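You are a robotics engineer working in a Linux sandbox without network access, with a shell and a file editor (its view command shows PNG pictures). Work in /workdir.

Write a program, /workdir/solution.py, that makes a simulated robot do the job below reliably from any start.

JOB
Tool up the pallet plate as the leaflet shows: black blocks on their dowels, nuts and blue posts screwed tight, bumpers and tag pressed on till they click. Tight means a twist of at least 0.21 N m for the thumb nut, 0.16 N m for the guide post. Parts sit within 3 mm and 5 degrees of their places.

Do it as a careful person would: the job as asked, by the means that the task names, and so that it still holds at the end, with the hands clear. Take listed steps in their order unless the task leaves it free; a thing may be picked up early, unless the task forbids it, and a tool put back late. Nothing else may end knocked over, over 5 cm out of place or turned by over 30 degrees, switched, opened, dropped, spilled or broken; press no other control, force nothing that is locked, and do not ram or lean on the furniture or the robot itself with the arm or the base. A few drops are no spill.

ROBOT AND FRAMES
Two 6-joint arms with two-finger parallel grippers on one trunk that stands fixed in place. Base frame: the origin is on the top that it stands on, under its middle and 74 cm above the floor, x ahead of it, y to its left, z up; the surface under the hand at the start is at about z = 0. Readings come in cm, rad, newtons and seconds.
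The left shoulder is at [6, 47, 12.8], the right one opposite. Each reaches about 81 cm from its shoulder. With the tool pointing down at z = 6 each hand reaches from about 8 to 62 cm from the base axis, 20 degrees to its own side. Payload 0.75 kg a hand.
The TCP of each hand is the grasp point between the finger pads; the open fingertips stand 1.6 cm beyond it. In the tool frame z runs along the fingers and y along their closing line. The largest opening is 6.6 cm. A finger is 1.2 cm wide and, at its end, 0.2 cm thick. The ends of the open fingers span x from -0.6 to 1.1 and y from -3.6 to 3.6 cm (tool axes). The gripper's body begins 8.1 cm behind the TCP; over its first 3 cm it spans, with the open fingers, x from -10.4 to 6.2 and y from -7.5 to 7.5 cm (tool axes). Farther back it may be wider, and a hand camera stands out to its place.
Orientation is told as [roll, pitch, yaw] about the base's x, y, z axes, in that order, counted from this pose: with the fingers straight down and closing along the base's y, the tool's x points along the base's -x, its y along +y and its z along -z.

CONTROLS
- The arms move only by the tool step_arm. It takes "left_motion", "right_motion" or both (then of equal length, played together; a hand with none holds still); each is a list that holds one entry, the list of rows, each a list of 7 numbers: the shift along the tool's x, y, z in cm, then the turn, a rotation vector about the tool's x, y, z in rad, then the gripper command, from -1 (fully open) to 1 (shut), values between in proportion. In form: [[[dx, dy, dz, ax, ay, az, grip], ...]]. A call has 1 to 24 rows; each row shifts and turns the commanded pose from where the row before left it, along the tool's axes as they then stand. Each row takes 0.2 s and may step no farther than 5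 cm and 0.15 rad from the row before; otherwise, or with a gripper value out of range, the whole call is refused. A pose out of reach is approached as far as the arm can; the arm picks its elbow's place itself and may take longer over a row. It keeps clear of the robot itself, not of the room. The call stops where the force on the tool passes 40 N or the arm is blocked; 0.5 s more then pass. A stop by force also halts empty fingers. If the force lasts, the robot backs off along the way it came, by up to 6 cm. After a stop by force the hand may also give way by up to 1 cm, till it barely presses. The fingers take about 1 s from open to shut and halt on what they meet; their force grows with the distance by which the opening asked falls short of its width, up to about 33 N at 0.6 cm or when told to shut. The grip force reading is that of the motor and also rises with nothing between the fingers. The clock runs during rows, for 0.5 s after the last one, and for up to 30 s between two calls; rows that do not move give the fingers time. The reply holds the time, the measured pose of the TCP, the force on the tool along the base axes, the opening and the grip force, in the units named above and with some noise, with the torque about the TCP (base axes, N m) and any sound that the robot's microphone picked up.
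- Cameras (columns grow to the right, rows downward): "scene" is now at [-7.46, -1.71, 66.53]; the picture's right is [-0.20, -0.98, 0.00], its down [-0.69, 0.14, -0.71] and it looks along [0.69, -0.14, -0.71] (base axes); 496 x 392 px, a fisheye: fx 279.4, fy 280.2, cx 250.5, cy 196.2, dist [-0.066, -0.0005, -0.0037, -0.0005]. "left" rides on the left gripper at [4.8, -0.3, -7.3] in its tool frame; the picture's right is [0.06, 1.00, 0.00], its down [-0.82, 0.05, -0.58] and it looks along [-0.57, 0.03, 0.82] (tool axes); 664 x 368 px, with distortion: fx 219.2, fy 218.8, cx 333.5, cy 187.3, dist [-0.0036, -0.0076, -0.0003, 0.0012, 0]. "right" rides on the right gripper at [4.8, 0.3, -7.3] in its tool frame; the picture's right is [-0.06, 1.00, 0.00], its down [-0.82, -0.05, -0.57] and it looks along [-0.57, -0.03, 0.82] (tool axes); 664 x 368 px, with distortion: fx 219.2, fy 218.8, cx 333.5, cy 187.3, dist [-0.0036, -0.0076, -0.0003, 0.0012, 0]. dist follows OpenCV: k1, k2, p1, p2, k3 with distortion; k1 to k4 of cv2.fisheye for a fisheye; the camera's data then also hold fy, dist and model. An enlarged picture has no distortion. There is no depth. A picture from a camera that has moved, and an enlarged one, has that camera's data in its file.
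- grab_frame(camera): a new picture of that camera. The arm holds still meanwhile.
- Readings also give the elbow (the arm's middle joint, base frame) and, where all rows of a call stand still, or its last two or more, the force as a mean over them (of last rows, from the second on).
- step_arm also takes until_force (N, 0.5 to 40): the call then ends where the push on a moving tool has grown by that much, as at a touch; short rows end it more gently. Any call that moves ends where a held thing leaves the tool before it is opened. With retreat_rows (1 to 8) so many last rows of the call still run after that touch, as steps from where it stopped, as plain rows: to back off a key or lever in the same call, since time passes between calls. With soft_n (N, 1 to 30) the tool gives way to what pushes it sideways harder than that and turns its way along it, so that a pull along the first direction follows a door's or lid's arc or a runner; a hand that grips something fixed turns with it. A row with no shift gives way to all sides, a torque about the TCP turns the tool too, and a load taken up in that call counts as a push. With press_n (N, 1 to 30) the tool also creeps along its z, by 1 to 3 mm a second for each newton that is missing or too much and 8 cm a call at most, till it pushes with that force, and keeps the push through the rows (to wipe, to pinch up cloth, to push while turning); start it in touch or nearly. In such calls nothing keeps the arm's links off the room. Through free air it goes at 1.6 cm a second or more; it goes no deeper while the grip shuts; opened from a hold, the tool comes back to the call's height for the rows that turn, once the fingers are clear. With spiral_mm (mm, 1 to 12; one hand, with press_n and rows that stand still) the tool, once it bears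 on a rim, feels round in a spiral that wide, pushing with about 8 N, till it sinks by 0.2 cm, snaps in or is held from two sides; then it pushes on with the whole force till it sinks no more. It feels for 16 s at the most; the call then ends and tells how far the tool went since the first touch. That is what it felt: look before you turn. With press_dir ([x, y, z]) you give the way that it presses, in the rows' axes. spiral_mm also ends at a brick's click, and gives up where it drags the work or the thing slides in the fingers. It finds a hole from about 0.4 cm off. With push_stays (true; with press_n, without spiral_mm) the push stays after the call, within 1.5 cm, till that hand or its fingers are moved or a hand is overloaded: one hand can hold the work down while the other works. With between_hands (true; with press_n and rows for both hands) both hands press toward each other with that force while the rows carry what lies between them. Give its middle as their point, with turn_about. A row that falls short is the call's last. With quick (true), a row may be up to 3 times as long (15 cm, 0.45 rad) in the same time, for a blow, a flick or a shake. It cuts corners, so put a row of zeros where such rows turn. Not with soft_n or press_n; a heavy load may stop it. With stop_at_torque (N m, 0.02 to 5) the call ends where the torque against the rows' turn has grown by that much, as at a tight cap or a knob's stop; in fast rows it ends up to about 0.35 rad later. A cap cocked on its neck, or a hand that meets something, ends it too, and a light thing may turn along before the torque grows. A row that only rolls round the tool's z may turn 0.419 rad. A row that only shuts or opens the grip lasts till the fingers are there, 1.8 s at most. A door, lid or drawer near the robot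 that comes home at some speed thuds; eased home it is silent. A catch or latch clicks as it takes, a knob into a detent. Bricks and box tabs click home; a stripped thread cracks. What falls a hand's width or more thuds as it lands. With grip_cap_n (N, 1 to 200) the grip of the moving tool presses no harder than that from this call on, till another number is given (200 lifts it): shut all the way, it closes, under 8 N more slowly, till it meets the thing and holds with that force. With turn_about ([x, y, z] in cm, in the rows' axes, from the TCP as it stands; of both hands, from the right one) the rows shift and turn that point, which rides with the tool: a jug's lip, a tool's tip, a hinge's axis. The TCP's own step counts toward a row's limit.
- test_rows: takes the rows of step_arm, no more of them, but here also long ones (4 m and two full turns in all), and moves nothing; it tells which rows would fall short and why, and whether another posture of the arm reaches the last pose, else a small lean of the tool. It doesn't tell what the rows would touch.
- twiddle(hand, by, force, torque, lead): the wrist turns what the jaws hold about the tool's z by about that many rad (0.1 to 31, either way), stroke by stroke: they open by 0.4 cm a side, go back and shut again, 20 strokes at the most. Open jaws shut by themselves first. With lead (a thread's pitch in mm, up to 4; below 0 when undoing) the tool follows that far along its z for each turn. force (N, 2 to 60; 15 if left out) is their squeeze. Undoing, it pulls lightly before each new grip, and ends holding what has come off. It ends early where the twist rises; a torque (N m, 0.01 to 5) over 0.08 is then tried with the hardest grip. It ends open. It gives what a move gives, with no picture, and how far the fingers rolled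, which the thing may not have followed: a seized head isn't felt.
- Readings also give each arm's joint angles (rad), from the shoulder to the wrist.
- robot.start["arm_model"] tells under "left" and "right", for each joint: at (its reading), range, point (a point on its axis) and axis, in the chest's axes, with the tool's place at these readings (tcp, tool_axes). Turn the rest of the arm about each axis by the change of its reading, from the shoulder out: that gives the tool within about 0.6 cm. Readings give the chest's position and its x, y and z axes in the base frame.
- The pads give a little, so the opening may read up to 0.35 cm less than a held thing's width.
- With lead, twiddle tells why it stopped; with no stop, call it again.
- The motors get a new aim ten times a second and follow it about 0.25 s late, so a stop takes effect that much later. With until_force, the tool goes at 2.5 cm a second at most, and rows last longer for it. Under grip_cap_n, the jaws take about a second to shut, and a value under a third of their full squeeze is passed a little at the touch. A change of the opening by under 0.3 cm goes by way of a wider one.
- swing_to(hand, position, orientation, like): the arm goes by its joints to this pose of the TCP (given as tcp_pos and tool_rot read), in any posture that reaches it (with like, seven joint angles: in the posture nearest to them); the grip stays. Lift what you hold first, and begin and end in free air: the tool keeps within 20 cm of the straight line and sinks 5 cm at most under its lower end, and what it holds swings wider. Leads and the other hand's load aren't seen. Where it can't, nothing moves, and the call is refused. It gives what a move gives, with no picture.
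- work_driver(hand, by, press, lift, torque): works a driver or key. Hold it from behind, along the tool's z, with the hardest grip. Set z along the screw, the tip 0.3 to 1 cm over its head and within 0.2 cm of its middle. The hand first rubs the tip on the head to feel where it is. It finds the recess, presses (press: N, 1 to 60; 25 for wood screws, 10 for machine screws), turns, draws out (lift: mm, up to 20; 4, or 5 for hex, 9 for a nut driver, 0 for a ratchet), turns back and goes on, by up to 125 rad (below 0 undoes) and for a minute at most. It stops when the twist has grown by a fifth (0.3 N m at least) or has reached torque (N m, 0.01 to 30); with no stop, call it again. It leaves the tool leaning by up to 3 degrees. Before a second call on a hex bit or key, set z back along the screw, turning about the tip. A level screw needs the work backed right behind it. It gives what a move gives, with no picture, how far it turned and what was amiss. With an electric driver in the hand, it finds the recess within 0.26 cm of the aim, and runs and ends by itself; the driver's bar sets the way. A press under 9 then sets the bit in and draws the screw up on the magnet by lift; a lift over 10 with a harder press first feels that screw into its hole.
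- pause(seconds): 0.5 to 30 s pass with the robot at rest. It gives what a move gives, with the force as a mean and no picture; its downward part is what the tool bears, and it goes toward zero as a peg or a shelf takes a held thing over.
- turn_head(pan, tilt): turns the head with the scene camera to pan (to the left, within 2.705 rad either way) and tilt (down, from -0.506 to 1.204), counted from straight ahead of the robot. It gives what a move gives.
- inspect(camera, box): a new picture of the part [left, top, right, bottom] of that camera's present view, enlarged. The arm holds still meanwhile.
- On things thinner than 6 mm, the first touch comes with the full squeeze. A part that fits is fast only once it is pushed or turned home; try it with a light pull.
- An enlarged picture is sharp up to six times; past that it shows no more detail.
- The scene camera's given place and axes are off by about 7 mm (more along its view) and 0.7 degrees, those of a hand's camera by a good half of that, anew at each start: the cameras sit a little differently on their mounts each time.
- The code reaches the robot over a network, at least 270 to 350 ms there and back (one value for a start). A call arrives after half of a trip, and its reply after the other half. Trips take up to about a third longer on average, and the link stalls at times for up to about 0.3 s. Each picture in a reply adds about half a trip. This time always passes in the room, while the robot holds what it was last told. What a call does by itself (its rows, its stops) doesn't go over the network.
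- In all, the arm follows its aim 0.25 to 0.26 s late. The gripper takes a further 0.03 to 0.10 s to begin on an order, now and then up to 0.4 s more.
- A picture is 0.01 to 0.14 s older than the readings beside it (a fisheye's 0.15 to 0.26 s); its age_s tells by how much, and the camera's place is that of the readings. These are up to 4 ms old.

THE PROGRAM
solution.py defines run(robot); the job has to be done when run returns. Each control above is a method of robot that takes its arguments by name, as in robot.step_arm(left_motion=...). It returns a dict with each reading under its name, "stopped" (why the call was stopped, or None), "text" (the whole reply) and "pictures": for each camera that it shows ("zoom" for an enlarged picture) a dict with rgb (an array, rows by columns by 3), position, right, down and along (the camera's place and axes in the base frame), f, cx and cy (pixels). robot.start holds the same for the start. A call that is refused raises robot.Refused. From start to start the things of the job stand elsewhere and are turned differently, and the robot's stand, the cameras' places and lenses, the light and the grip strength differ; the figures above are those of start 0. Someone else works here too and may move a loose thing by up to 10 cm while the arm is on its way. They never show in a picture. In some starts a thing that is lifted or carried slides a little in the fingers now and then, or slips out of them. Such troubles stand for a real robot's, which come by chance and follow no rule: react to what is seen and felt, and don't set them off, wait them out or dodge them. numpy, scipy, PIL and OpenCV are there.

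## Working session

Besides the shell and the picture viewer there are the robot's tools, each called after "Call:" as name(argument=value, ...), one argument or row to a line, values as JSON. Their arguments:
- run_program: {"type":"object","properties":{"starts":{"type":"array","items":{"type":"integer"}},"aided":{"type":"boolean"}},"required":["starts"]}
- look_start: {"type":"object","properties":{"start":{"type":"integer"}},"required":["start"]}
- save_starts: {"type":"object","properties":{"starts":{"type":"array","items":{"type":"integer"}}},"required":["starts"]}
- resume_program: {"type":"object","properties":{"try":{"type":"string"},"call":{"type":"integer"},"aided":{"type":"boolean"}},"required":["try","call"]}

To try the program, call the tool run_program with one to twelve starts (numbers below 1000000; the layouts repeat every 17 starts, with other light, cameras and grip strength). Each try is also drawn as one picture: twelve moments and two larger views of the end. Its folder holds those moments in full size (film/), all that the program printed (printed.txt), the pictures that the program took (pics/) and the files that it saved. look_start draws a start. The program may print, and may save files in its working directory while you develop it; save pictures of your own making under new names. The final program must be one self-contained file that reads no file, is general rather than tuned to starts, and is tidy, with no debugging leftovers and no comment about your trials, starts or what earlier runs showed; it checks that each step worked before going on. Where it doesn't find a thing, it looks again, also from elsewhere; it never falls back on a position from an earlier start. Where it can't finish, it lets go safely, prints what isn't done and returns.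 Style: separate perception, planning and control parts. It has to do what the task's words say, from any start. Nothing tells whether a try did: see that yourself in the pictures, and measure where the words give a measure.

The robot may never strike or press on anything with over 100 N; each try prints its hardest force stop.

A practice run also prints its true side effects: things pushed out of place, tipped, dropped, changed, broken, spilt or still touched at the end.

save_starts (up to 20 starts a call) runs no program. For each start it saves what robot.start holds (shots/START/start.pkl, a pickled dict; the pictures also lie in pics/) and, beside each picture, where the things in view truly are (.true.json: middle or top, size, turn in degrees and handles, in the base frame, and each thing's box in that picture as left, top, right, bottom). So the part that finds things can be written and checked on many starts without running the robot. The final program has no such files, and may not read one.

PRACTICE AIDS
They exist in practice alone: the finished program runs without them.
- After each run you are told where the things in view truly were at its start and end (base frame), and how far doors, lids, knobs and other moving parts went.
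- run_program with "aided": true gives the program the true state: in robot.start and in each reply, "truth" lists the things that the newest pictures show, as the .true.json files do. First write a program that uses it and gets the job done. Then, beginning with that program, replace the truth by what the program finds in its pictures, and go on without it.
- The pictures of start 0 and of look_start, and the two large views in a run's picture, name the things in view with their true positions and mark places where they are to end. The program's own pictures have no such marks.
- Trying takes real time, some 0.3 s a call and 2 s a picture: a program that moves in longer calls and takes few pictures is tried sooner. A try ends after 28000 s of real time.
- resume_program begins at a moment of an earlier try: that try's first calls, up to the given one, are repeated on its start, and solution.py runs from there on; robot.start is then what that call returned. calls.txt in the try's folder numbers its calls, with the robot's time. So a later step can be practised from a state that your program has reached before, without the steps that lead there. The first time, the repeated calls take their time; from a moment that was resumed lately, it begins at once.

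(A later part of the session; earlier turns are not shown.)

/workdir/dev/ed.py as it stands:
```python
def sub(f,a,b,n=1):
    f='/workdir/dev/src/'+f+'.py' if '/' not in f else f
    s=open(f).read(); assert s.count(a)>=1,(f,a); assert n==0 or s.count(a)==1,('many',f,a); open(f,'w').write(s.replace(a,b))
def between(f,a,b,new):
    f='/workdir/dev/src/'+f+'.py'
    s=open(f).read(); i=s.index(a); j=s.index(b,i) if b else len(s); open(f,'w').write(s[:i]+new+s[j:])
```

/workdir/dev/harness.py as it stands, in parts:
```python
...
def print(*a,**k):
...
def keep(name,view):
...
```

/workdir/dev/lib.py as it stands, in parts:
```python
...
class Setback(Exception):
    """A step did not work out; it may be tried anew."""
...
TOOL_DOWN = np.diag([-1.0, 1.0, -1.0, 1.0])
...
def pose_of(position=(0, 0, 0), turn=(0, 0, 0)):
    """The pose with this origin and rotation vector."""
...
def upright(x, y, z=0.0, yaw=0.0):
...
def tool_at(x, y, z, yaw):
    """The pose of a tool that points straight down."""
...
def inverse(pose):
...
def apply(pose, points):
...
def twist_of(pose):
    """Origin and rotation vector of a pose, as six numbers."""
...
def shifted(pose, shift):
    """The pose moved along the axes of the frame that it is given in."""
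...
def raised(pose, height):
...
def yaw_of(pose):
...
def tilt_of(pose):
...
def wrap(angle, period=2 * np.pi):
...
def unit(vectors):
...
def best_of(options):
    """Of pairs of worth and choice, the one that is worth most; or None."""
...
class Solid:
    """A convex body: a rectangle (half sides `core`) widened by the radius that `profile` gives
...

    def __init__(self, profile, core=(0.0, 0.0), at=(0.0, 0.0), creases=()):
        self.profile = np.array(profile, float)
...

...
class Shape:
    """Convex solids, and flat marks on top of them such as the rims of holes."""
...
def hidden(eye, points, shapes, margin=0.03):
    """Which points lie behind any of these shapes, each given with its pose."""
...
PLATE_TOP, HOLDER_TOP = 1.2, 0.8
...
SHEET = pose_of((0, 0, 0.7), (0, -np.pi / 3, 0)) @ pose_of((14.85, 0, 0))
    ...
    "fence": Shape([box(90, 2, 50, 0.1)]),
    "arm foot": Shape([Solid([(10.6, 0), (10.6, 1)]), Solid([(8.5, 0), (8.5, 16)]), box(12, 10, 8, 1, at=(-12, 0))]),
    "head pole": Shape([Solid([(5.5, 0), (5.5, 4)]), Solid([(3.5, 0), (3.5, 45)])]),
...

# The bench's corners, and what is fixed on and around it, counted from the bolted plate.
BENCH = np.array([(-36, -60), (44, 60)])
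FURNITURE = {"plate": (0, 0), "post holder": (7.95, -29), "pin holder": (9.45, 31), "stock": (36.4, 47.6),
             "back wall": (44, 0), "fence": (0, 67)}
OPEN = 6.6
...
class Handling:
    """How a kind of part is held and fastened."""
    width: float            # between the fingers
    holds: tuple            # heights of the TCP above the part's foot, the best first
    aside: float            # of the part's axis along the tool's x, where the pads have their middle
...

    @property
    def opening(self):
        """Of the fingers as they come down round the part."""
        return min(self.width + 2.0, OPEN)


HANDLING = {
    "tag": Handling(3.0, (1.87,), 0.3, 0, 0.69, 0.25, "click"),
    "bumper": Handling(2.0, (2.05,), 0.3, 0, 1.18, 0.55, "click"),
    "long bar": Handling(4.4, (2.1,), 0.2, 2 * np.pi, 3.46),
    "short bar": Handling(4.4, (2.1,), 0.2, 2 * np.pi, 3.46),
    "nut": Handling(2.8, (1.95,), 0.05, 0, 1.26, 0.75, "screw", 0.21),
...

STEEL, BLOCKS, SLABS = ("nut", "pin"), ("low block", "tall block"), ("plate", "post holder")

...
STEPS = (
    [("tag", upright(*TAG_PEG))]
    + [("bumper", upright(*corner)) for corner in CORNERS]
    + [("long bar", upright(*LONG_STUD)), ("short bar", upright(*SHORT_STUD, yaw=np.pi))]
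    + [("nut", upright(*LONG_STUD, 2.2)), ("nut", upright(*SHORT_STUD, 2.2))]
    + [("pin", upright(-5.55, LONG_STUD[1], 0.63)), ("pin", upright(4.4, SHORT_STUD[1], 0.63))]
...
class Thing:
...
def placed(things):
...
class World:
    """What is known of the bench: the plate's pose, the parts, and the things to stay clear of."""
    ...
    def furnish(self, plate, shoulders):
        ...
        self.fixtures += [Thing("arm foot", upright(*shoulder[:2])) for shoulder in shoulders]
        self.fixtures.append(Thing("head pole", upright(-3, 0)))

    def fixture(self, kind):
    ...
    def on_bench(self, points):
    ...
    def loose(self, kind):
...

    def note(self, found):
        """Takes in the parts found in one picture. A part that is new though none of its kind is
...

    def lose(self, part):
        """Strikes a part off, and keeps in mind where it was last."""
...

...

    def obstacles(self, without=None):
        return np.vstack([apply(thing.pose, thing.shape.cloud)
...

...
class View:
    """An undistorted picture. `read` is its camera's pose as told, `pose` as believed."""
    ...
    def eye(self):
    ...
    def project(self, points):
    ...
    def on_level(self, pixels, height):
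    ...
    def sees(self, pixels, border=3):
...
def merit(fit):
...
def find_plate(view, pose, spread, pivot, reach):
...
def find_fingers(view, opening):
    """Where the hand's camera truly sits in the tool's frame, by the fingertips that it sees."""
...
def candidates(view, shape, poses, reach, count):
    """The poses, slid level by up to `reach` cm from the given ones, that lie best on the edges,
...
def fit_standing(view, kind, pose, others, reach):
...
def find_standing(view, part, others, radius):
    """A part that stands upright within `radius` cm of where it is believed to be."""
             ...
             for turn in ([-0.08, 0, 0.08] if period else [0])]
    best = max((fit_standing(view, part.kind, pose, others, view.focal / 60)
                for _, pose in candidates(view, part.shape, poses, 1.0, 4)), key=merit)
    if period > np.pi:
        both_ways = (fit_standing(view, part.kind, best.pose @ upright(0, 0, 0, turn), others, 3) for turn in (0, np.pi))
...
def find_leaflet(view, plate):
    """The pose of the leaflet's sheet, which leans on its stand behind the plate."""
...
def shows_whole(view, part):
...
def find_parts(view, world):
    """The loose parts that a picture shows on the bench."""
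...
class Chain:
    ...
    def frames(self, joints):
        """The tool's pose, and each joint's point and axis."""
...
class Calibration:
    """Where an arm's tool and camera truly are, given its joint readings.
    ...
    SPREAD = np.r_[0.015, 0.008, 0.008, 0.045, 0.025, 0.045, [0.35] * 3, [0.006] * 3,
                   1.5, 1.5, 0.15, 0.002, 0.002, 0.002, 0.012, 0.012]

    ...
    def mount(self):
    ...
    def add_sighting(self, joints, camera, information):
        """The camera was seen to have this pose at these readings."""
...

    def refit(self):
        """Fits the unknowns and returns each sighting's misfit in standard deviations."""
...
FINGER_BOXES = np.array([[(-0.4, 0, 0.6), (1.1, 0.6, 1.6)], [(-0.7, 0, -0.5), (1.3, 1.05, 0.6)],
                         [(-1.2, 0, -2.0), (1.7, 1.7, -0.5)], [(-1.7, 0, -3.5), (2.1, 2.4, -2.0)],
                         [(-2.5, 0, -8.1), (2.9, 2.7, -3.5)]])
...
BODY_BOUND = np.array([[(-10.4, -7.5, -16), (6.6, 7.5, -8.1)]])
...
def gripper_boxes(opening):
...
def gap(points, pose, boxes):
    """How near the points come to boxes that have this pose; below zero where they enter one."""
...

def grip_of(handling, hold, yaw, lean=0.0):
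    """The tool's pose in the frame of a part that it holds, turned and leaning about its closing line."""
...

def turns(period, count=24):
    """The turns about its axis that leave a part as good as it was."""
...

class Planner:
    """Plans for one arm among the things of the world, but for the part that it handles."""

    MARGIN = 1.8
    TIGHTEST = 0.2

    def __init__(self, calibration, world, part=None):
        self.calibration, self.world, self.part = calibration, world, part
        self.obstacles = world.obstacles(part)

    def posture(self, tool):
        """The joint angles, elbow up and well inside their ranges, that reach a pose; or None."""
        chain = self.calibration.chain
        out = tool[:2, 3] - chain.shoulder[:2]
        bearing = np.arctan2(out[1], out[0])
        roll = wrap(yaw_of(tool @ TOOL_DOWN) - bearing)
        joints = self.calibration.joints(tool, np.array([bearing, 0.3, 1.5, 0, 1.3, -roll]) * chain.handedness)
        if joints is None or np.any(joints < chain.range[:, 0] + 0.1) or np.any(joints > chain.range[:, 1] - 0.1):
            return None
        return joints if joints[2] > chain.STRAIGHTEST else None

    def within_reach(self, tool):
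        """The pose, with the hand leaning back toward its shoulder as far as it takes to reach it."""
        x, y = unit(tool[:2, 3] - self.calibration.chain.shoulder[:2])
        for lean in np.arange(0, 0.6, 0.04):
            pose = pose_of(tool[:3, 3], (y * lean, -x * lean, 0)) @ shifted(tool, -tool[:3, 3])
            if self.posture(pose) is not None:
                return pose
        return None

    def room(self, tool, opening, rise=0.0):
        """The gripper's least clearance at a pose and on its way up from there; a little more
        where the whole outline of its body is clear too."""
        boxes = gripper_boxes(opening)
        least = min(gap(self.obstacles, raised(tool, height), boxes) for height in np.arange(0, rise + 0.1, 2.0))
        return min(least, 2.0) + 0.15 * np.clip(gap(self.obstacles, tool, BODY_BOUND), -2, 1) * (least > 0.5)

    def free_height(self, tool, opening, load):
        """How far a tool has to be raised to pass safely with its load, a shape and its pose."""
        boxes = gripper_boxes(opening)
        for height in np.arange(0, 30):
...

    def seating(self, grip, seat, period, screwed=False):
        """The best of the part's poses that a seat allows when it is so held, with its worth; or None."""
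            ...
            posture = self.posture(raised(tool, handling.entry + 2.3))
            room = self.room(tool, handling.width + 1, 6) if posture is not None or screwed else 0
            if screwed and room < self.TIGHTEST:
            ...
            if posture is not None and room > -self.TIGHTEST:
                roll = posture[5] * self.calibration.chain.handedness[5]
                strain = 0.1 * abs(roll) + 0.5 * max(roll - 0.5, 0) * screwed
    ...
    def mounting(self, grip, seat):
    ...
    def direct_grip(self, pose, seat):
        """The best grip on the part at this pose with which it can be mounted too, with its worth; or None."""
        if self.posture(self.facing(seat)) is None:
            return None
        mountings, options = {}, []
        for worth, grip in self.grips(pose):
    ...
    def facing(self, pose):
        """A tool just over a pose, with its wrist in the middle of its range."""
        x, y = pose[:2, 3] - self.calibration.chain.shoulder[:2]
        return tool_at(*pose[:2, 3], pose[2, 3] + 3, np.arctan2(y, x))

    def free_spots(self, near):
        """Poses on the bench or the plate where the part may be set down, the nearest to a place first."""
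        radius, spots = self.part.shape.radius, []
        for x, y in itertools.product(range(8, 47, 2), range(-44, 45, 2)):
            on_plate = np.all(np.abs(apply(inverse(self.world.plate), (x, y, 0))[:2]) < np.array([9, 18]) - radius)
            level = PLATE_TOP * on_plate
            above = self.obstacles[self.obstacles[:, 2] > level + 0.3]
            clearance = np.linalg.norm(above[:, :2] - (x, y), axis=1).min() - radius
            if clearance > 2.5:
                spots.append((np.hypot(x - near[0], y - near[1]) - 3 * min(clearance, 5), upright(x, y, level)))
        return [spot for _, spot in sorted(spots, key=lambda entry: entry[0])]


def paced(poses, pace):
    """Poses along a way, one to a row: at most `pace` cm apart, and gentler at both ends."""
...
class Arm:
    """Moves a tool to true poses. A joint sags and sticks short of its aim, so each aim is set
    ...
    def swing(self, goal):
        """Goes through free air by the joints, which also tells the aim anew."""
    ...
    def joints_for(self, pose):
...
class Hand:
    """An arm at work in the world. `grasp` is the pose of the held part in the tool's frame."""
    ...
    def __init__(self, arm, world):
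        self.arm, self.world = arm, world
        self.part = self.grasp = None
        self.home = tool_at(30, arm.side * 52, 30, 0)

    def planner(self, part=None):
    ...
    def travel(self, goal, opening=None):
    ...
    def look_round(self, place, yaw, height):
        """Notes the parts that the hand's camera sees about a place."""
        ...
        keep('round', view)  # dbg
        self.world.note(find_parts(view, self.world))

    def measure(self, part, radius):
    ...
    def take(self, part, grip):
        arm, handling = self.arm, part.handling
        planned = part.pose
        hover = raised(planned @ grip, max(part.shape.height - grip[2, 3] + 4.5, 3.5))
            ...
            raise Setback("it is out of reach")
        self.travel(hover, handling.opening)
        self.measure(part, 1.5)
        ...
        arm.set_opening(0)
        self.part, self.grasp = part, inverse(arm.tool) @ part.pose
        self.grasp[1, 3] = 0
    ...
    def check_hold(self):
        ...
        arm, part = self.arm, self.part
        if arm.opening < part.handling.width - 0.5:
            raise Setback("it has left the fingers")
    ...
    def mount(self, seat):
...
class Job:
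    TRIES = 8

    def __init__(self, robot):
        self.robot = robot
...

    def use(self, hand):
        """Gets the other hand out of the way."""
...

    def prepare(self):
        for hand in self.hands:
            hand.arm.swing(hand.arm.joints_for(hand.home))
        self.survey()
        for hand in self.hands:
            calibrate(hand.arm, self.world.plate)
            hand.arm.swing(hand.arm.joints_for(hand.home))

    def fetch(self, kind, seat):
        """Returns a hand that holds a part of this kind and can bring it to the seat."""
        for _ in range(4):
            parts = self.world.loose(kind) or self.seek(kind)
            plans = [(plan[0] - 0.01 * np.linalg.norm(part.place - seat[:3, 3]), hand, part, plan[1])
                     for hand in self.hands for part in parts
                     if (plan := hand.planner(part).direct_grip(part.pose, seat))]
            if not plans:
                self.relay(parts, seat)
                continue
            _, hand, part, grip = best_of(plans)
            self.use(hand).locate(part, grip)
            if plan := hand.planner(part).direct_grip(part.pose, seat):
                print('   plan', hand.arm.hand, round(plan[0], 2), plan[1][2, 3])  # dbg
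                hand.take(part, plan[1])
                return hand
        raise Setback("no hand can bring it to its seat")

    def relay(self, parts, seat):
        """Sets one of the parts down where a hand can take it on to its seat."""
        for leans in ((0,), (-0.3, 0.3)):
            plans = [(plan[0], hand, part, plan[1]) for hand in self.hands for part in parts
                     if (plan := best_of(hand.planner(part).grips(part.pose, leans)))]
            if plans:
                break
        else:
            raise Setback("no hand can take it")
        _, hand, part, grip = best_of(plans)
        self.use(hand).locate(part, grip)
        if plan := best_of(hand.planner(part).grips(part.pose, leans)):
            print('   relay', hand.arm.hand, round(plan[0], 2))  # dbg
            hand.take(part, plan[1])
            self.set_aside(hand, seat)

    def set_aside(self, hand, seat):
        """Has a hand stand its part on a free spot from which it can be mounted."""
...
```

View /workdir/view/a.png

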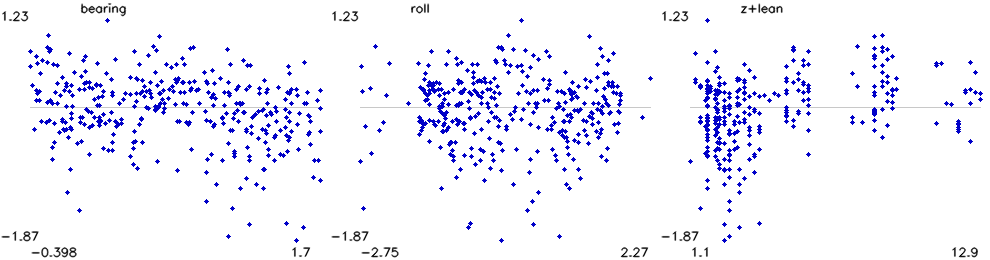

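```bash
cd /workdir/dev; cat > t.py <<'E'
from selfc import *
import itertools
B=[d for d in D if d[4] is not None and 'body' in d[6] and d[1]<10]
P=np.array([lib.shifted(d[5],(-6+0.25*np.cos(d[0]),47+0.25*np.sin(d[0]),0)) for d in B])
bx=lib.gripper_boxes(6.6)[:10]; C=np.array([[b[i,0],b[j,1],b[k,2]] for b in bx for i,j,k in itertools.product((0,1),repeat=3)])
W=np.einsum('nij,pj->npi',P[:,:3,:3],C)+P[:,None,:3,3]; r=np.linalg.norm(W[...,:2],axis=2); z=W[...,2]
def d1(x): return np.maximum(r-x[0],z-x[1]).min(1)
def d2(x): return (np.hypot(np.maximum(r-x[0],0),np.maximum(z-x[1],0))-x[2]).min(1)
for f_,x0 in ((d1,[10.5,8]),(d2,[8,7,3])):
    f=least_squares(f_,x0); e=f_(f.x); print(f.x.round(2),np.percentile(e,[0,2,16,50,84,98,100]).round(2))
    for lo,hi in((0,20),(20,45),(45,70),(70,100)): print(lo,[np.mean([x for x,d in zip(e,B) if lo<=abs(np.degrees(d[3]))<hi and abs(d[2])==l and d[1]<4]).round(1) for l in (0,.3,.5,.7,.9)])
E
python3 t.py | sed 's/np.float64//g'
```

```text
[10.73  7.7 ] [-1.89 -1.4  -0.56  0.04  0.55  1.02  1.54]
0 [(-0.1), (-0.2), (-0.6), (-0.8), (-0.7)]
20 [(0.0), (-0.1), (-0.4), (-0.5), (-0.9)]
45 [(0.0), (-0.2), (-0.4), (-0.4), (-0.6)]
70 [(0.4), (0.7), (0.8), (0.1), (0.2)]
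[12.39  8.47 -0.  ] [0. 0. 0. 0. 0. 0. 0.]
0 [(0.0), (0.0), (0.0), (0.0), (0.0)]
20 [(0.0), (0.0), (0.0), (0.0), (0.0)]
45 [(0.0), (0.0), (0.0), (0.0), (0.0)]
70 [(0.0), (0.0), (0.0), (0.0), (0.0)]
```

```bash
cd /workdir/dev; cat > t.py <<'E'
from surv import *
V=views(RUNS[2]); T,P=truth(V); off=V[1]['plate'][:3,3]-P-(0,0,1.2); print(off,[d['pose'][:3,3].round(1) for d in V[:9]])
im=[]
for k in (7,9,10,13,14):
    v=unpack(V[k]); i=np.ascontiguousarray(v.rgb[:,:,::-1]); i=np.uint8(255*(i/255.)**0.6)
    for r,z in ((5,0),(5,4),(3,10),(3,20)):
        a=np.linspace(0,6.3,40); p=v.project(np.c_[r*np.cos(a),r*np.sin(a),z+0*a]+off); cv2.polylines(i,[np.clip(p,-999,999).astype(np.int32)],False,(0,255,0) if z<5 else (0,255,255))
    im.append(i[:,:440] if k in(9,10) else i[:,-440:] if k>10 else i[126:,28:-28])
cv2.imwrite('../view/a.jpg',grid(im,3),[1,88])
E
python3 t.py
```

```text
[ 0.8   -0.427  0.   ] [array([-8.6,  0. , 64.8]), array([-7.4,  0. , 66.4]), array([-9.7,  6.3, 66.8]), array([-8.3,  2.6, 65.6]), array([-8.3, -2.5, 65.6]), array([-9.7, -6.3, 66.8]), array([-13. ,  -7.4,  65.4]), array([-10.1,   0. ,  63.5]), array([-13. ,   7.4,  65.4])]
```

View /workdir/view/a.jpg

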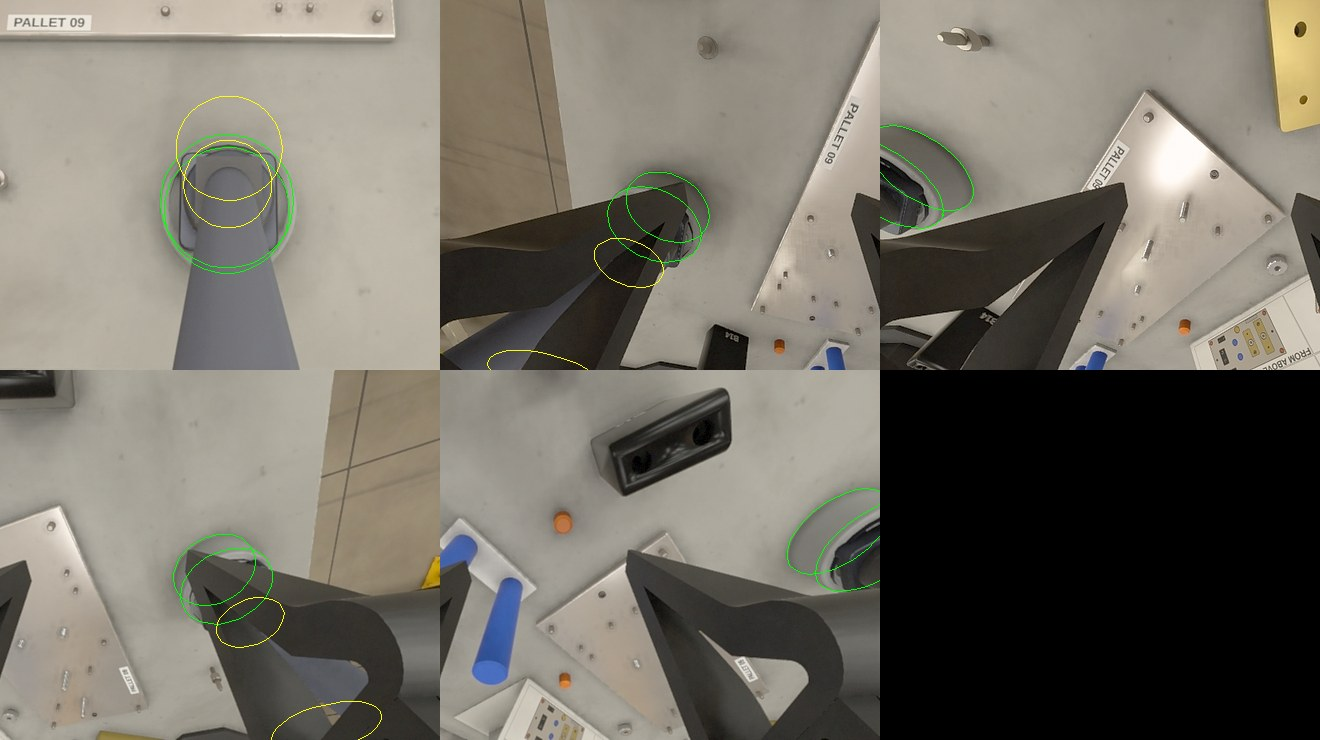

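```bash
cd /workdir/dev; python3 - <<'E'
from ed import *
between('20_shapes','    "arm foot": Shape','}\n\n# The bench','''    "arm foot": Shape([Solid([(10.6, 0), (10.6, 0.8)]), Solid([(7.3, 0), (7.3, 8)]), Solid([(5.5, 0), (5.5, 17)]),
                       box(12, 10, 8, 1, at=(-12, 0))]),
    "trunk": Shape([Solid([(5.4, 0), (5.4, 5)]), box(7.8, 7.8, 12, 1)]
                   + [Solid([(3.3, z), (3.3, z + 8)], at=(3 - 0.36 * z, 0)) for z in (12, 20, 28, 36)]),
''')
sub('25_world','Thing("head pole", upright(-3, 0))','Thing("trunk", np.eye(4))')
sub('25_world','''    width: float            # between the fingers
''','')
between('25_world','''
    @property
    def opening(self):''','\n\nHANDLING','')
import re
s=open('src/25_world.py').read(); s=re.sub(r'Handling\(\d\.\d, \(','Handling((',s); open('src/25_world.py','w').write(s)
sub('25_world','STEEL, BLOCKS, SLABS = ("nut", "pin"), ("low block", "tall block"), ("plate", "post holder")','''STEEL, BLOCKS = ("nut", "pin"), ("low block", "tall block")
SLABS, WALLS = ("plate", "post holder"), ("trunk", "fence", "back wall")''')
between('25_world','    def note(self, found)','    def lose(','''    def shortfall(self, kind):
        return sum(wanted == kind for wanted, _ in STEPS) - sum(part.kind == kind for part in self.parts)

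    def missing(self):
        return [kind for kind in HANDLING if self.shortfall(kind) > 0]

    def note(self, found):
        """Takes in the parts found in one picture. A part that is new though none of its kind is
        missing has been moved there from nearby."""
        found, unmatched = list(found), [part for part in self.parts if not part.mounted]
        pairs = [(new, old) for new in found for old in unmatched if new.kind == old.kind]
        for new, old in sorted(pairs, key=lambda pair: pair[0].apart(pair[1])):
            if new in found and old in unmatched and new.apart(old) < (2.5 if self.shortfall(new.kind) > 0 else 12):
                old.pose = new.pose
                found.remove(new)
                unmatched.remove(old)
        self.parts += found

''')
between('25_world','    def obstacles(','','''    def spots(self, step):
        """A grid of places on the bench in front of the robot."""
        grid = np.moveaxis(np.mgrid[0:64:step, -64:65:step, 0:1], 0, -1).reshape(-1, 3).astype(float)
        return grid[self.on_bench(grid)]


def cloud_of(things):
    return np.vstack([apply(thing.pose, thing.shape.cloud) for thing in things])
''')
# calibration
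sub('52_calib' if 'def refit' in open('src/52_calib.py').read() else '50_kin','0.15, 0.002, 0.002, 0.002, 0.012','0.15, 0.002, 0.002, 0.012, 0.012')
between('52_calib','    def refit(self)','','''    def misfits(self, values):
        """Takes on these values; returns how far they and the sightings are off, in standard deviations."""
        self.values = values
        rows = [weight @ twist_of(inverse(self.tool(joints) @ self.mount) @ camera)
                for joints, camera, weight in self.sightings]
        seat = [] if self.seat is None else (self.mount[:3, 3] - self.seat) / 0.05
        return np.concatenate([*rows, seat, values / self.SPREAD])


def refit(*calibrations):
    """Fits the unknowns of one arm, or of both, whose feet are then shifted alike."""
    def misfits(values):
        shares = values.reshape(len(calibrations), -1)
        unlike = (shares[0] - shares[-1])[12:18] / np.repeat([0.15, 0.003], 3)
        return np.concatenate([*map(Calibration.misfits, calibrations, shares), unlike])

    values = np.concatenate([calibration.values for calibration in calibrations])
    scale = np.tile(Calibration.SPREAD, len(calibrations))
    misfits(least_squares(misfits, values, x_scale=scale, loss="soft_l1", f_scale=2, ftol=1e-4).x)
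''')
between('55_plan','def grip_of(','def turns(','''def grip_of(handling, hold, yaw, lean=0.0, along=0.0):
    """The tool's pose in the frame of a part that it holds, turned and leaning about its closing line."""
    about_pads = pose_of((-handling.aside, 0, 0.8)) @ pose_of(turn=(0, lean, 0)) @ pose_of((0, 0, -0.8))
    return upright(along, 0, hold + 0.25 * abs(lean), yaw) @ TOOL_DOWN @ about_pads


def breadth(shape, grip):
    """A part's width between the fingers."""
    return np.ptp(shape.hull @ grip[:3, 1])


def opening_for(shape, grip):
    """The opening of the fingers as they come down round a part."""
    return min(breadth(shape, grip) + 2.0, OPEN)


def leaning(tool, pivot, out, lean):
    """The tool's pose, tipped about a point so that its fingers point more along a level direction."""
    return pose_of(pivot, (out[1] * lean, -out[0] * lean, 0)) @ shifted(tool, -pivot)


''')
between('55_plan','class Planner:','    def seating(','''class Planner:
    """Plans for one arm among the things of the world, but for the part that it handles."""

    MARGIN = 2.0
    TIGHTEST = 0.2
    ELBOW_ROOM = 8.0

    def __init__(self, calibration, world, part=None):
        self.calibration, self.chain, self.world, self.part = calibration, calibration.chain, world, part
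        things = [thing for thing in world.parts + world.fixtures if thing is not part]
        self.walls = cloud_of(thing for thing in things if thing.kind in WALLS)
        self.obstacles = cloud_of(thing for thing in things if thing.kind not in WALLS)
        self.everything = np.vstack([self.walls, self.obstacles])

    def outward(self, place):
        return unit(place[:2] - self.chain.shoulder[:2])

    def posture(self, tool):
        """The joint angles, elbow up, off the fence and well inside their ranges, that reach a pose; or None."""
        chain = self.chain
        x, y = self.outward(tool[:3, 3])
        bearing = np.arctan2(y, x)
        roll = wrap(yaw_of(tool @ TOOL_DOWN) - bearing)
        joints = self.calibration.joints(tool, np.array([bearing, 0.3, 1.5, 0, 1.3, -roll]) * chain.handedness)
        if joints is None or np.any(joints < chain.range[:, 0] + 0.1) or np.any(joints > chain.range[:, 1] - 0.1):
            return None
        elbow = apply(inverse(self.world.fixture("fence").pose) @ self.calibration.foot, chain.frames(joints)[1][2])
        return joints if joints[2] > chain.STRAIGHTEST and elbow[1] < -self.ELBOW_ROOM else None

    def within_reach(self, tool):
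        """The pose, with the hand leaning as far as it takes to reach it; or None."""
        place = tool[:3, 3]
        way = np.sign(np.linalg.norm(place[:2] - self.chain.shoulder[:2]) - 35)
        for lean in np.arange(0, 0.8, 0.04):
            pose = leaning(tool, place, self.outward(place), way * lean)
            if self.posture(pose) is not None:
                return pose
        return None

    def foot_gap(self, tool, opening):
        """How far the fingers keep from the space about the arm's foot that the robot keeps them out of."""
        boxes = gripper_boxes(opening)[:2 * len(FINGER_BOXES)]
        corners = np.vstack([boxes[:, pick, range(3)] for pick in itertools.product((0, 1), repeat=3)])
        corners = apply(inverse(self.calibration.foot) @ tool, corners)
        return np.maximum(np.linalg.norm(corners[:, :2] - self.chain.shoulder[:2], axis=1) - 10.9, corners[:, 2] - 8).min()

    def room(self, tool, opening, rise=0.0):
        """The gripper's least clearance at a pose and on its way up from there; a little more
        where the whole outline of its body is clear too."""
        near = self.everything[np.linalg.norm(self.everything[:, :2] - tool[:2, 3], axis=1) < 24]
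        boxes = gripper_boxes(opening)
        least = min(gap(near, raised(tool, height), boxes) for height in np.arange(0, rise + 0.1, 2.0))
        return min(least, 2.0) + 0.15 * np.clip(gap(near, tool, BODY_BOUND), -2, 1) * (least > 0.5)

    def free_height(self, tool, opening, load=None):
        """How far a tool has to be raised to pass safely with its load, a shape and its pose."""
        near = self.obstacles[np.linalg.norm(self.obstacles[:, :2] - tool[:2, 3], axis=1) < 26]
        boxes = gripper_boxes(opening)
        for height in range(30):
            pose = raised(tool, height)
            clear = (apply(pose, (0, 0, 1.6))[2] > 1.5 and gap(near, pose, boxes) > self.MARGIN
                     and self.foot_gap(pose, opening) > 1)
            if clear and load is not None:
                shape, grasp = load
                bounds = np.array([[shape.hull.min(axis=0), shape.hull.max(axis=0)]])
                clear = (gap(near, pose @ grasp, bounds) > self.MARGIN - 0.5
                         and apply(pose @ grasp, shape.hull)[:, 2].min() > 1.5)
            if clear:
                break
        return height

    def lifted_way(self, postures, opening, load):
        """Tool poses from posture to posture, lifted over what lies between."""
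        poses = []
        for start, goal in zip(postures, postures[1:]):
            first, last = (self.calibration.tool(joints)[:3, 3] for joints in (start, goal))
            count = int(max(np.linalg.norm((last - first)[:2]) / 1.8, np.abs(goal - start).max() / 0.12)) + 2
            for joints, level in zip(np.linspace(start, goal, count), np.linspace(first[2], last[2], count)):
                pose = self.calibration.tool(joints)
                poses.append(raised(pose, level - pose[2, 3]))
        levels = np.array([pose[2, 3] + self.free_height(pose, opening, load) for pose in poses])
        apart = np.abs(np.arange(len(poses)) - np.arange(len(poses))[:, None])
        levels = np.max(levels - 1.2 * np.maximum(apart - 1, 0), axis=1)
        poses = [raised(pose, level - pose[2, 3]) for pose, level in zip(poses, levels)]
        return [pose if (near := self.within_reach(pose)) is None else near for pose in poses]

    def way(self, start, goal, opening, load=None):
        """The way between two postures. Where the direct one grazes a wall or has to climb high,
        the wrist rolls first, or last, or out in the open."""
        ends, boxes = [self.calibration.tool(joints) for joints in (start, goal)], gripper_boxes(opening)
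        wanted = min(self.MARGIN, *(gap(self.walls, end, boxes) for end in ends)) - 0.3
        out_in_the_open = self.posture(self.facing(upright(24, self.chain.shoulder[1] / 2, 14)))
        routes = []
        for stops in ([], [(goal, start)], [(start, goal)], [(out_in_the_open, start), (out_in_the_open, goal)]):
            postures = [start, *(np.append(arm[:5], wrist[5]) for arm, wrist in stops), goal]
            poses = self.lifted_way(postures, opening, load)
            lack = max(wanted - min(gap(self.walls, pose, boxes) for pose in poses), 0)
            climb = max(max(pose[2, 3] for pose in poses) - max(20, *(end[2, 3] for end in ends)), 0)
            routes.append((-30 * lack - climb - 0.1 * len(poses), poses))
            if lack + climb < 1e-3:
                break
        return best_of(routes)[1] + ends[1:]

    def lookout(self, place, yaw, height):
        """A pose, turned about as wanted, from which the hand's camera looks down on a place."""
        options = []
        choices = itertools.product(wrap(turns(0, 12)), np.linspace(-0.75, 0.75, 11))
        for cost, turn, lean in sorted((abs(turn) + 3 * abs(lean), turn, lean) for turn, lean in choices):
            if options and -cost < best_of(options)[0]:
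                break
            tool = leaning(tool_at(*place[:2], height, yaw + turn) @ pose_of((2.5, 0, 0)), place, self.outward(place), lean)
            climb = self.free_height(tool, OPEN)
            tool = raised(tool, climb)
            if climb < 12 and gap(self.walls, tool, gripper_boxes(OPEN)) > self.MARGIN and self.posture(tool) is not None:
                options.append((-cost - 0.15 * climb, tool))
        if not options:
            raise Setback("there is no place to look from")
        return best_of(options)[1]

    def grips(self, pose, awkward=False):
        """The ways to take the part where it has this pose, each with its worth. An awkward grip
        leans, is off the middle or spans the part's length; it is good for moving the part only."""
        shape, handling, options = self.part.shape, self.part.handling, []
        yaws, leans, shifts = turns(min(handling.period, np.pi)), [0], [0]
        if awkward:
            yaws, leans = turns(min(handling.period, np.pi / 2), 12), [0, -0.3, 0.3, -0.55, 0.55]
            shifts = [0, -2.5, 2.5] if shape.radius > 5 else [0]
        for (rank, hold), yaw, lean, along in itertools.product(enumerate(handling.holds), yaws, leans, shifts):
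            grip = grip_of(handling, hold, yaw, lean, along)
            tool, opening = pose @ grip, opening_for(shape, grip)
            foot_gap = self.foot_gap(tool, opening) + (1.4 if awkward else -0.4)
            posture = self.posture(tool) if min(foot_gap, OPEN - 1 - breadth(shape, grip)) > self.TIGHTEST else None
            if posture is None or self.posture(raised(tool, 3.5)) is None:
                continue
            room = min(self.room(tool, opening, 6), foot_gap * (0.7 if awkward else 2))
            failures = sum(np.linalg.norm(twist_of(inverse(failed) @ tool) * (0.3, 0.3, 0.3, 1, 1, 1)) < 0.9
                           for failed in self.part.failed_grips)
            if room > self.TIGHTEST:
                strain = 0.1 * abs(posture[5]) + 0.3 * rank + 0.8 * abs(lean) + 0.1 * abs(along)
                options.append((room - strain - failures, grip))
        return options

''')
sub('55_plan','room = self.room(tool, handling.width + 1, 6) if','room = self.room(tool, breadth(self.part.shape, grip) + 1, 6) if')
sub('55_plan','posture[5] * self.calibration.chain.handedness[5]','posture[5] * self.chain.handedness[5]')
sub('55_plan','        x, y = pose[:2, 3] - self.calibration.chain.shoulder[:2]\n','        x, y = self.outward(pose[:3, 3])\n')
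between('55_plan','    def free_spots(','def paced(','''    def free_spots(self, near):
        """Poses on the bench or the plate where the part may be set down, the nearest to a place first."""
        radius, spots = self.part.shape.radius, []
        for spot in self.world.spots(2):
            on_plate = np.all(np.abs(apply(inverse(self.world.plate), spot)[:2]) < np.array([9, 18]) - radius)
            level = PLATE_TOP * on_plate
            above = self.everything[self.everything[:, 2] > level + 0.3]
            clearance = np.linalg.norm(above[:, :2] - spot[:2], axis=1).min() - radius
            if clearance > 2.5 and abs(spot[1]) < 45:
                spots.append((np.linalg.norm(spot[:2] - near) - 3 * min(clearance, 5), upright(*spot[:2], level)))
        return [spot for _, spot in sorted(spots, key=lambda entry: entry[0])]


''')
open('src/75_calibrate.py','w').write('''

class Head:
    PIVOT, REACH, HEIGHT, LOWEST = np.array([-18.5, 0]), 9.5, 65, 1.2

    def __init__(self, robot):
        self.robot = robot
        self.lens = View(robot.start["pictures"]["scene"])

    def look(self, place, span):
        """An enlarged picture that takes in so many cm about a place."""
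        x, y = np.array(place[:2]) - self.PIVOT
        ahead, below = np.hypot(x, y) - self.REACH, self.HEIGHT - place[2]
        down = np.arctan2(below, ahead)
        self.robot.turn_head(pan=float(np.arctan2(y, x)), tilt=float(min(down, self.LOWEST)))
        middle = self.lens.centre + (0, self.lens.focal * max(down - self.LOWEST, 0))
        half = self.lens.focal * np.arctan2(span / 2, np.hypot(ahead, below)) / 1.19
        box = np.clip([middle - half, middle + half], 0, self.lens.size).round().astype(int)
        return View(self.robot.inspect(camera="scene", box=box.ravel().tolist())["pictures"]["zoom"])


def calibrate(arm, plate):
    """Learns where the tool and its camera truly are, from the fingers and the plate as the camera sees them."""
    calibration = arm.calibration
    stations = [(-3, 9, 17, 0), (-2, 13, 17, -1.57), (-2, 5, 11, 0.87), (-1, 4, 10, -0.87), (-9, 17, 17, -0.7),
                (-5, 6, 16, -0.3), (-4, 12, 15, -1.1), (-3, 7, 12, 0.4), (-6, 10, 14, -0.5), (-2, 9, 13, 0.2)]
    for x, y, z, yaw in stations:
        arm.swing(arm.joints_for(plate @ tool_at(x, arm.side * y, z - PLATE_TOP, arm.side * yaw)))
        if calibration.seat is None:
            view = arm.look([215, 85, 455, 215])
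            view.pose, view.blind = calibration.mount, np.zeros_like(view.blind)
            seat, score = find_fingers(view, arm.opening)
            if score > 0.6:
                calibration.seat = seat
                refit(calibration)
            print("fingers", seat, round(score, 2))  # dbg
        view, known = arm.look([60, 0, 604, 300]), len(calibration.sightings)
        spread = np.r_[[1.1] * 3, [0.05] * 3] * max(0.4 ** known, 0.2)
        fit = find_plate(view, plate, spread, view.pose, 25 if known else 60)
        print("station", fit and (round(fit.score, 2), fit.count))  # dbg
        if fit and fit.score > 0.35:
            calibration.add_sighting(arm.joints, plate @ inverse(fit.pose) @ view.pose, fit.information)
            refit(calibration)
        if len(calibration.sightings) >= 5 and calibration.seat is not None:
            return
    raise Setback(f"the {arm.hand} hand's camera does not make out the plate")
''')
open('src/42_survey.py','a').write('''

def refresh(view, world):
    """Brings the world up to date with a picture from close by."""
    amiss = bool(world.missing())
    for part in world.parts:
        middle, others = apply(part.pose, part.shape.middle), world.others(part)
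        if (not part.mounted and np.linalg.norm(middle - view.eye) < 0.12 * view.focal and shows_whole(view, part)
                and not hidden(view.eye, middle[None], others)[0]):
            fit = find_standing(view, part, others, 1.5)
            print('     track', part.kind, round(fit.score, 2), (fit.pose - part.pose)[:2, 3].round(1))  # dbg
            if fit.score > 0.4:
                part.pose = upright(*fit.pose[:2, 3], part.pose[2, 3], yaw_of(fit.pose))
            amiss |= fit.score <= 0.4
    if amiss:
        world.note(find_parts(view, world))
''')
between('40_find','    best = max((fit_standing(view, part.kind, pose, others, view.focal / 60)','    if period > np.pi','''    fits = [fit_standing(view, part.kind, pose, others, view.focal / 60)
            for _, pose in candidates(view, part.shape, poses, 1.0, 4)]
    for fit in fits:
        if any(shape.distance(apply(inverse(pose) @ fit.pose, [part.shape.middle]))[0] < 0 for shape, pose in others):
            fit.score = 0.0
    best = max(fits, key=lambda fit: merit(fit) * (1 - 0.05 * np.linalg.norm(fit.pose[:3, 3] - part.place)))
''')
# hand
sub('80_hand','tool_at(30, arm.side * 52, 30, 0)','tool_at(32, arm.side * 49, 28, 0)')
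sub('80_hand','''        self.part = self.grasp = None
''','''        self.part = self.grasp = self.width = None
''')
sub('80_hand','''        self.world.note(find_parts(view, self.world))
''','''        refresh(view, self.world)
        return view
''')
sub('80_hand','''        arm, handling = self.arm, part.handling
        planned = part.pose''','''        arm, planned = self.arm, part.pose''')
sub('80_hand','self.travel(hover, handling.opening)','self.travel(hover, opening_for(part.shape, grip))')
sub('80_hand','self.part, self.grasp = part, inverse(arm.tool) @ part.pose','self.part, self.grasp, self.width = part, inverse(arm.tool) @ part.pose, breadth(part.shape, grip)')
s=open('src/80_hand.py').read(); s=s.replace('part.handling.width','self.width').replace('handling.width','self.width'); open('src/80_hand.py','w').write(s)
sub('90_job','part.handling.width','hand.width')
between('90_job','    def __init__','    def use(','''    TILES = [(42, 42), (42, 14), (42, -14), (42, -42), (14, -33), (14, 0), (14, 33)]

    def __init__(self, robot):
        self.robot = robot  # dbg
        self.world, self.head = World(), Head(robot)
        self.hands = [Hand(Arm(robot, name), self.world) for name in ("left", "right")]

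''')
sub('90_job','    TRIES = 8\n\n    TILES','    TRIES = 8\n    TILES')
between('90_job','    def prepare(','    def set_aside(','''    def prepare(self):
        """Finds the plate, the leaflet and the parts, and calibrates both arms."""
        world = self.world
        for hand in self.hands:
            hand.arm.swing(hand.arm.joints_for(hand.home))
        world.furnish(self.locate_plate(), [hand.arm.chain.shoulder for hand in self.hands])
        self.locate_leaflet()
        for place in self.TILES:
            self.scan(place)
        for hand in self.hands:
            calibrate(hand.arm, world.plate)
            hand.arm.swing(hand.arm.joints_for(hand.home))
        refit(*(hand.arm.calibration for hand in self.hands))
        for hand in self.hands: print(hand.arm.calibration.values)  # dbg
        self.seek()

    def locate_plate(self):
        for x, y in ((28, 0), (30, 8), (30, -8), (22, 0), (36, 0)):
            view, guess = self.head.look((x, y, 0), 68), upright(x, y, PLATE_TOP)
            fit = find_plate(view, guess, np.array([4, 4, 1.5, 0.01, 0.01, 0.15]), guess, 75)
            print('plate', fit and (round(fit.score, 2), fit.count, twist_of(fit.pose)))  # dbg
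            if fit and fit.score > 0.4:
                return upright(*view.on_level(view.project(fit.pose[:3, 3]), PLATE_TOP), yaw_of(fit.pose))
        raise Setback("the plate is not to be seen")

    def locate_leaflet(self):
        plate = self.world.plate
        fits = (find_leaflet(self.head.look(apply(plate, (24, y, 8)), 76), plate) for y in (0, 10, -10))
        fit = next((fit for fit in fits if fit.score > 0.4), None)
        if fit is None:
            raise Setback("the leaflet is not to be seen")
        stand = fit.pose @ inverse(SHEET)
        self.world.fixtures += [Thing("leaflet", fit.pose), Thing("leaflet stand", upright(*stand[:2, 3], 0, yaw_of(stand)))]

    def scan(self, place):
        view = self.head.look((*place[:2], 0), 56)
        keep('tile', view)  # dbg
        self.world.note(find_parts(view, self.world))
        return view

    def seek(self):
        """Looks for the parts that are missing: with the head, then with the hands, beginning where
        one was lost and where the head cannot see."""
        world = self.world
        print('   seek', world.missing(), [(p.kind, p.place.round()) for p in world.parts if world.shortfall(p.kind) < 0])  # dbg
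        last_seen = [part.place for part in world.lost if part.kind in world.missing()][-1:]
        for place in last_seen + self.TILES * bool(last_seen):
            if world.missing():
                self.use(None)
                self.scan(place)
        spots = world.spots(3)
        spots = spots[~hidden(np.array([30, 0, 1e3]), raised_points(spots), placed(world.tall_fixtures()), 1)]
        in_shadow = hidden(self.head.lens.eye, spots + (0, 0, 1), placed(world.parts), 1.5)
        distance = np.linalg.norm(spots - (last_seen or [world.fixture("post holder").place])[0], axis=1)
        spots = spots[np.argsort(distance - 30 * in_shadow)]
        while len(spots) and world.missing():
            spot, spots = spots[0], spots[1:]
            hand = min(self.hands, key=lambda hand: np.linalg.norm(hand.arm.chain.shoulder - spot))
            try:
                view = self.use(hand).look_round(spot, yaw_of(hand.planner().facing(pose_of(spot)) @ TOOL_DOWN), 18)
            except Setback:
                spots = spots[np.linalg.norm(spots - spot, axis=1) > 5]
                continue
            shown = view.sees(view.project(spots), 30) & ~hidden(view.eye, spots + (0, 0, 1), placed(world.parts), 1)
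            spots = spots[~shown | (np.linalg.norm(spots - spot, axis=1) > 14)]

    def fetch(self, kind, seat):
        """Returns a hand that holds a part of this kind and can bring it to the seat."""
        for _ in range(4):
            if self.world.shortfall(kind) > 0:
                self.seek()
            parts = self.world.loose(kind)
            if not parts:
                raise Setback("it is not to be found")
            plans = [(plan[0] - 0.01 * np.linalg.norm(part.place - seat[:3, 3]), hand, part, plan[1])
                     for hand in self.hands for part in parts
                     if (plan := hand.planner(part).direct_grip(part.pose, seat))]
            if not plans:
                self.relay(parts, seat)
                continue
            _, hand, part, grip = best_of(plans)
            self.use(hand).locate(part, grip)
            if plan := hand.planner(part).direct_grip(part.pose, seat):
                print('   plan', hand.arm.hand, round(plan[0], 2), plan[1][2, 3])  # dbg
                hand.take(part, plan[1])
                return hand
        raise Setback("no hand can bring it to its seat")

    def relay(self, parts, seat):
        """Sets one of the parts down where a hand can take it on to its seat."""
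        plan = best_of((plan[0], hand, part, plan[1]) for hand in self.hands for part in parts
                       if (plan := hand.planner(part).any_grip(part.pose)))
        if plan is None:
            raise Setback("no hand can take it")
        _, hand, part, grip = plan
        self.use(hand).locate(part, grip)
        if plan := hand.planner(part).any_grip(part.pose):
            print('   relay', hand.arm.hand, round(plan[0], 2), twist_of(plan[1] @ TOOL_DOWN).round(2))  # dbg
            hand.take(part, plan[1])
            self.set_aside(hand, seat)

''')
sub('90_job','''        spots = spots[~hidden(np.array([30, 0, 1e3]), raised_points(spots), placed(world.tall_fixtures()), 1)]
''','''        spots = spots[~hidden(self.head.lens.eye, spots + (0, 0, 2.5), placed(world.fixtures), -0.1)]
''')
sub('55_plan','    def seating(','''    def any_grip(self, pose):
        """The best grip for moving the part, with its worth; or None."""
        if self.within_reach(self.facing(pose)) is None:
            return None
        best = best_of(self.grips(pose))
        return best if best and best[0] > 1 else best_of(self.grips(pose) + self.grips(pose, awkward=True))

    def seating(''')
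sub('55_plan','''        if self.posture(self.facing(seat)) is None:
            return None
        mountings''','''        if any(self.posture(self.facing(place)) is None for place in (seat, pose)):
            return None
        mountings''')
E
python3 build.py; grep -n "handling.width\|handling.opening\|\.obstacles(" lib.py; cat > tplan.py <<'E'
from surv import *
import time,sys,os
st=calls(RUNS[0])[0][2]; st['pictures']={k:pic(st,k) for k in st['pictures']}
class R: start=st
def setup(r):
    V=views(r); T,P=truth(V); job=lib.Job(R); w=job.world
    w.furnish(lib.upright(*P[:2],1.2),[h.arm.chain.shoulder for h in job.hands]); w.parts=true_parts(T)
    f=lib.find_leaflet(unpack(V[1]),V[1]['plate']); f.pose=w.plate@lib.inverse(V[1]['plate'])@f.pose; s=f.pose@lib.inverse(lib.SHEET)
    w.fixtures+=[lib.Thing('leaflet',f.pose),lib.Thing('leaflet stand',lib.upright(*s[:2,3],0,lib.yaw_of(s)))]
    return job
def check(job,h,goal,part=None,load=None,op=6.6):
    pl=h.planner(part); q=pl.posture(goal); way=pl.way(h.q,q,op,load); h.q=q
    bad=sum(pl.posture(p) is None for p in way); wg=min(lib.gap(pl.walls,p,lib.gripper_boxes(op)) for p in way); top=max(p[2,3] for p in way)
    return (' [way bad%d wall%.1f top%.0f]'%(bad,wg,top) if bad or wg<1 or top>max(24,way[0][2,3]+.5) else '')
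if __name__=='__main__':
  for r in RUNS:
    if sys.argv[1:] and r[-2:] not in sys.argv[1:]: continue
    t0=time.process_time(); job=setup(r); w=job.world; out=[]
    for h in job.hands: h.q=h.planner().posture(h.home)
    for kind,seat in lib.STEPS:
        seat=w.plate@seat; note=''
        for _ in range(3):
            parts=w.loose(kind)
            plan=lib.best_of((p[0]-0.01*np.linalg.norm(part.place-seat[:3,3]),h,part,p[1]) for h in job.hands for part in parts if (p:=h.planner(part).direct_grip(part.pose,seat)))
            relay=plan is None
            if relay: plan=lib.best_of((p[0],h,part,p[1]) for h in job.hands for part in parts if (p:=h.planner(part).any_grip(part.pose)))
            if plan is None: note+=' NOGRIP %s'%[p.place[:2] for p in parts]; part=parts[0]; pose=seat; break
            worth,h,part,grip=plan; pl=h.planner(part); tool=part.pose@grip; op=lib.opening_for(part.shape,grip)
            try: note+=check(job,h,h.planner().lookout(part.place,lib.yaw_of(tool@lib.TOOL_DOWN),max(14,part.shape.height+5)))
            except lib.Setback: note+=' NOLOOK'
            hover=pl.within_reach(lib.raised(tool,max(part.shape.height-grip[2,3]+4.5,3.5))); note+=check(job,h,hover,None,None,op)
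            room=pl.room(tool,op,6); fg=pl.foot_gap(tool,op); h.q=pl.posture(lib.raised(tool,2.5))
            if room<0.7 or fg<0.7 or relay: note+=' %s%s(%.0f,%.0f) room%.1f foot%.1f lean%.2f'%('RELAY ' if relay else '',h.arm.hand[0],*part.place[:2],room,min(fg,9),lib.tilt_of(tool@lib.TOOL_DOWN))
            load=(part.shape,lib.inverse(grip))
            if relay:
                h.part,h.grasp=part,lib.inverse(grip); got=[]; h.put_down=got.append
                try: job.set_aside(h,seat); part.pose=got[0]; note+='->(%.0f,%.0f)'%tuple(part.place[:2])+check(job,h,lib.raised(part.pose,2.3)@grip,part,load,op-2)
                except lib.Setback: note+=' NOSPOT'
                h.part=None; h.q=pl.posture(h.home); continue
            m=pl.mounting(grip,seat); pose=m[1]; rm=pl.room(pose@grip,op-1,6)
            if rm<0.5: note+=' seat room%.1f'%rm
            note+=check(job,h,lib.raised(pose,part.handling.entry+2.2)@grip,part,load,op-2); break
        part.pose,part.mounted=pose,True
        if note: out.append(kind+':'+note)
    print(r[-2:],'%.0fs'%(time.process_time()-t0),' | '.join(out),flush=True)
E
timeout 500 python3 tplan.py 17 26 &  timeout 500 python3 tplan.py 21 28; wait
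```

```text
21 48s bumper: RELAY r(25,-26) room2.1 foot9.0 lean0.00->(14,6) | bumper: RELAY r(20,-32) room2.1 foot2.9 lean0.30->(14,6) | bumper: seat room0.4 | bumper: RELAY r(12,-36) room1.1 foot-0.3 lean0.30->(14,6) | nut: seat room0.4 | nut: seat room0.4 | pin: seat room0.0 | pin: seat room0.0 | low block: RELAY r(10,-1) room2.1 foot9.0 lean0.55->(12,-4) r(12,-4) room0.4 foot9.0 lean0.00 | post: [way bad0 wall4.0 top25]
17 67s bumper: RELAY r(26,-36) room2.1 foot6.3 lean0.00->(16,2) | bumper: RELAY r(53,-32) room2.1 foot9.0 lean0.30->(16,2) [way bad0 wall4.0 top24] | bumper: seat room0.4 | long bar: RELAY r(11,-3) room1.0 foot9.0 lean0.30 NOSPOT RELAY r(11,-3) room1.0 foot9.0 lean0.30 NOSPOT RELAY r(11,-3) room1.0 foot9.0 lean0.30 NOSPOT | nut: seat room0.4 | pin: RELAY l(12,35) room2.1 foot1.2 lean0.30->(14,0) | pin: RELAY l(51,20) room1.7 foot9.0 lean0.55->(14,0) seat room0.0 | low block: RELAY r(20,-52) room2.1 foot1.1 lean0.55->(12,-4) | post: [way bad0 wall4.0 top25] | post: [way bad0 wall4.0 top25]
28 50s bumper: RELAY r(19,-20) room2.1 foot9.0 lean0.00->(12,6) | bumper: RELAY r(15,-12) room2.1 foot9.0 lean0.00->(12,6) | bumper: RELAY r(14,-37) room1.9 foot0.9 lean0.30->(12,6) seat room0.4 | bumper: RELAY r(43,-30) room1.1 foot9.0 lean0.55->(12,6) | long bar: RELAY l(6,30) room2.1 foot1.8 lean0.00->(8,16) | nut: seat room0.3 | nut: seat room0.4 | pin: seat room0.0 | pin: seat room0.0 | post: [way bad0 wall4.0 top25]
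26 39s tag: RELAY l(16,38) room1.3 foot1.3 lean0.30->(12,0) | bumper: RELAY r(28,-58) room2.1 foot9.0 lean0.00->(14,0) | bumper: RELAY r(23,-34) room2.1 foot5.8 lean0.00->(14,0) | bumper: seat room0.4 | bumper: RELAY r(16,-38) room2.1 foot1.3 lean0.30->(14,0) | short bar: RELAY l(8,30) room2.1 foot1.2 lean0.55->(10,12) | nut: seat room0.3 | nut: seat room0.3 | pin: seat room0.0 | pin: RELAY r(46,-3) room2.1 foot9.0 lean0.30->(14,0) seat room0.0 | low block: r(47,-31) room0.3 foot9.0 lean0.00 | low block: RELAY r(9,-34) room0.3 foot-0.4 lean0.30->(12,-4) | post: [way bad0 wall4.0 top25] | post: [way bad0 wall4.0 top25]
```

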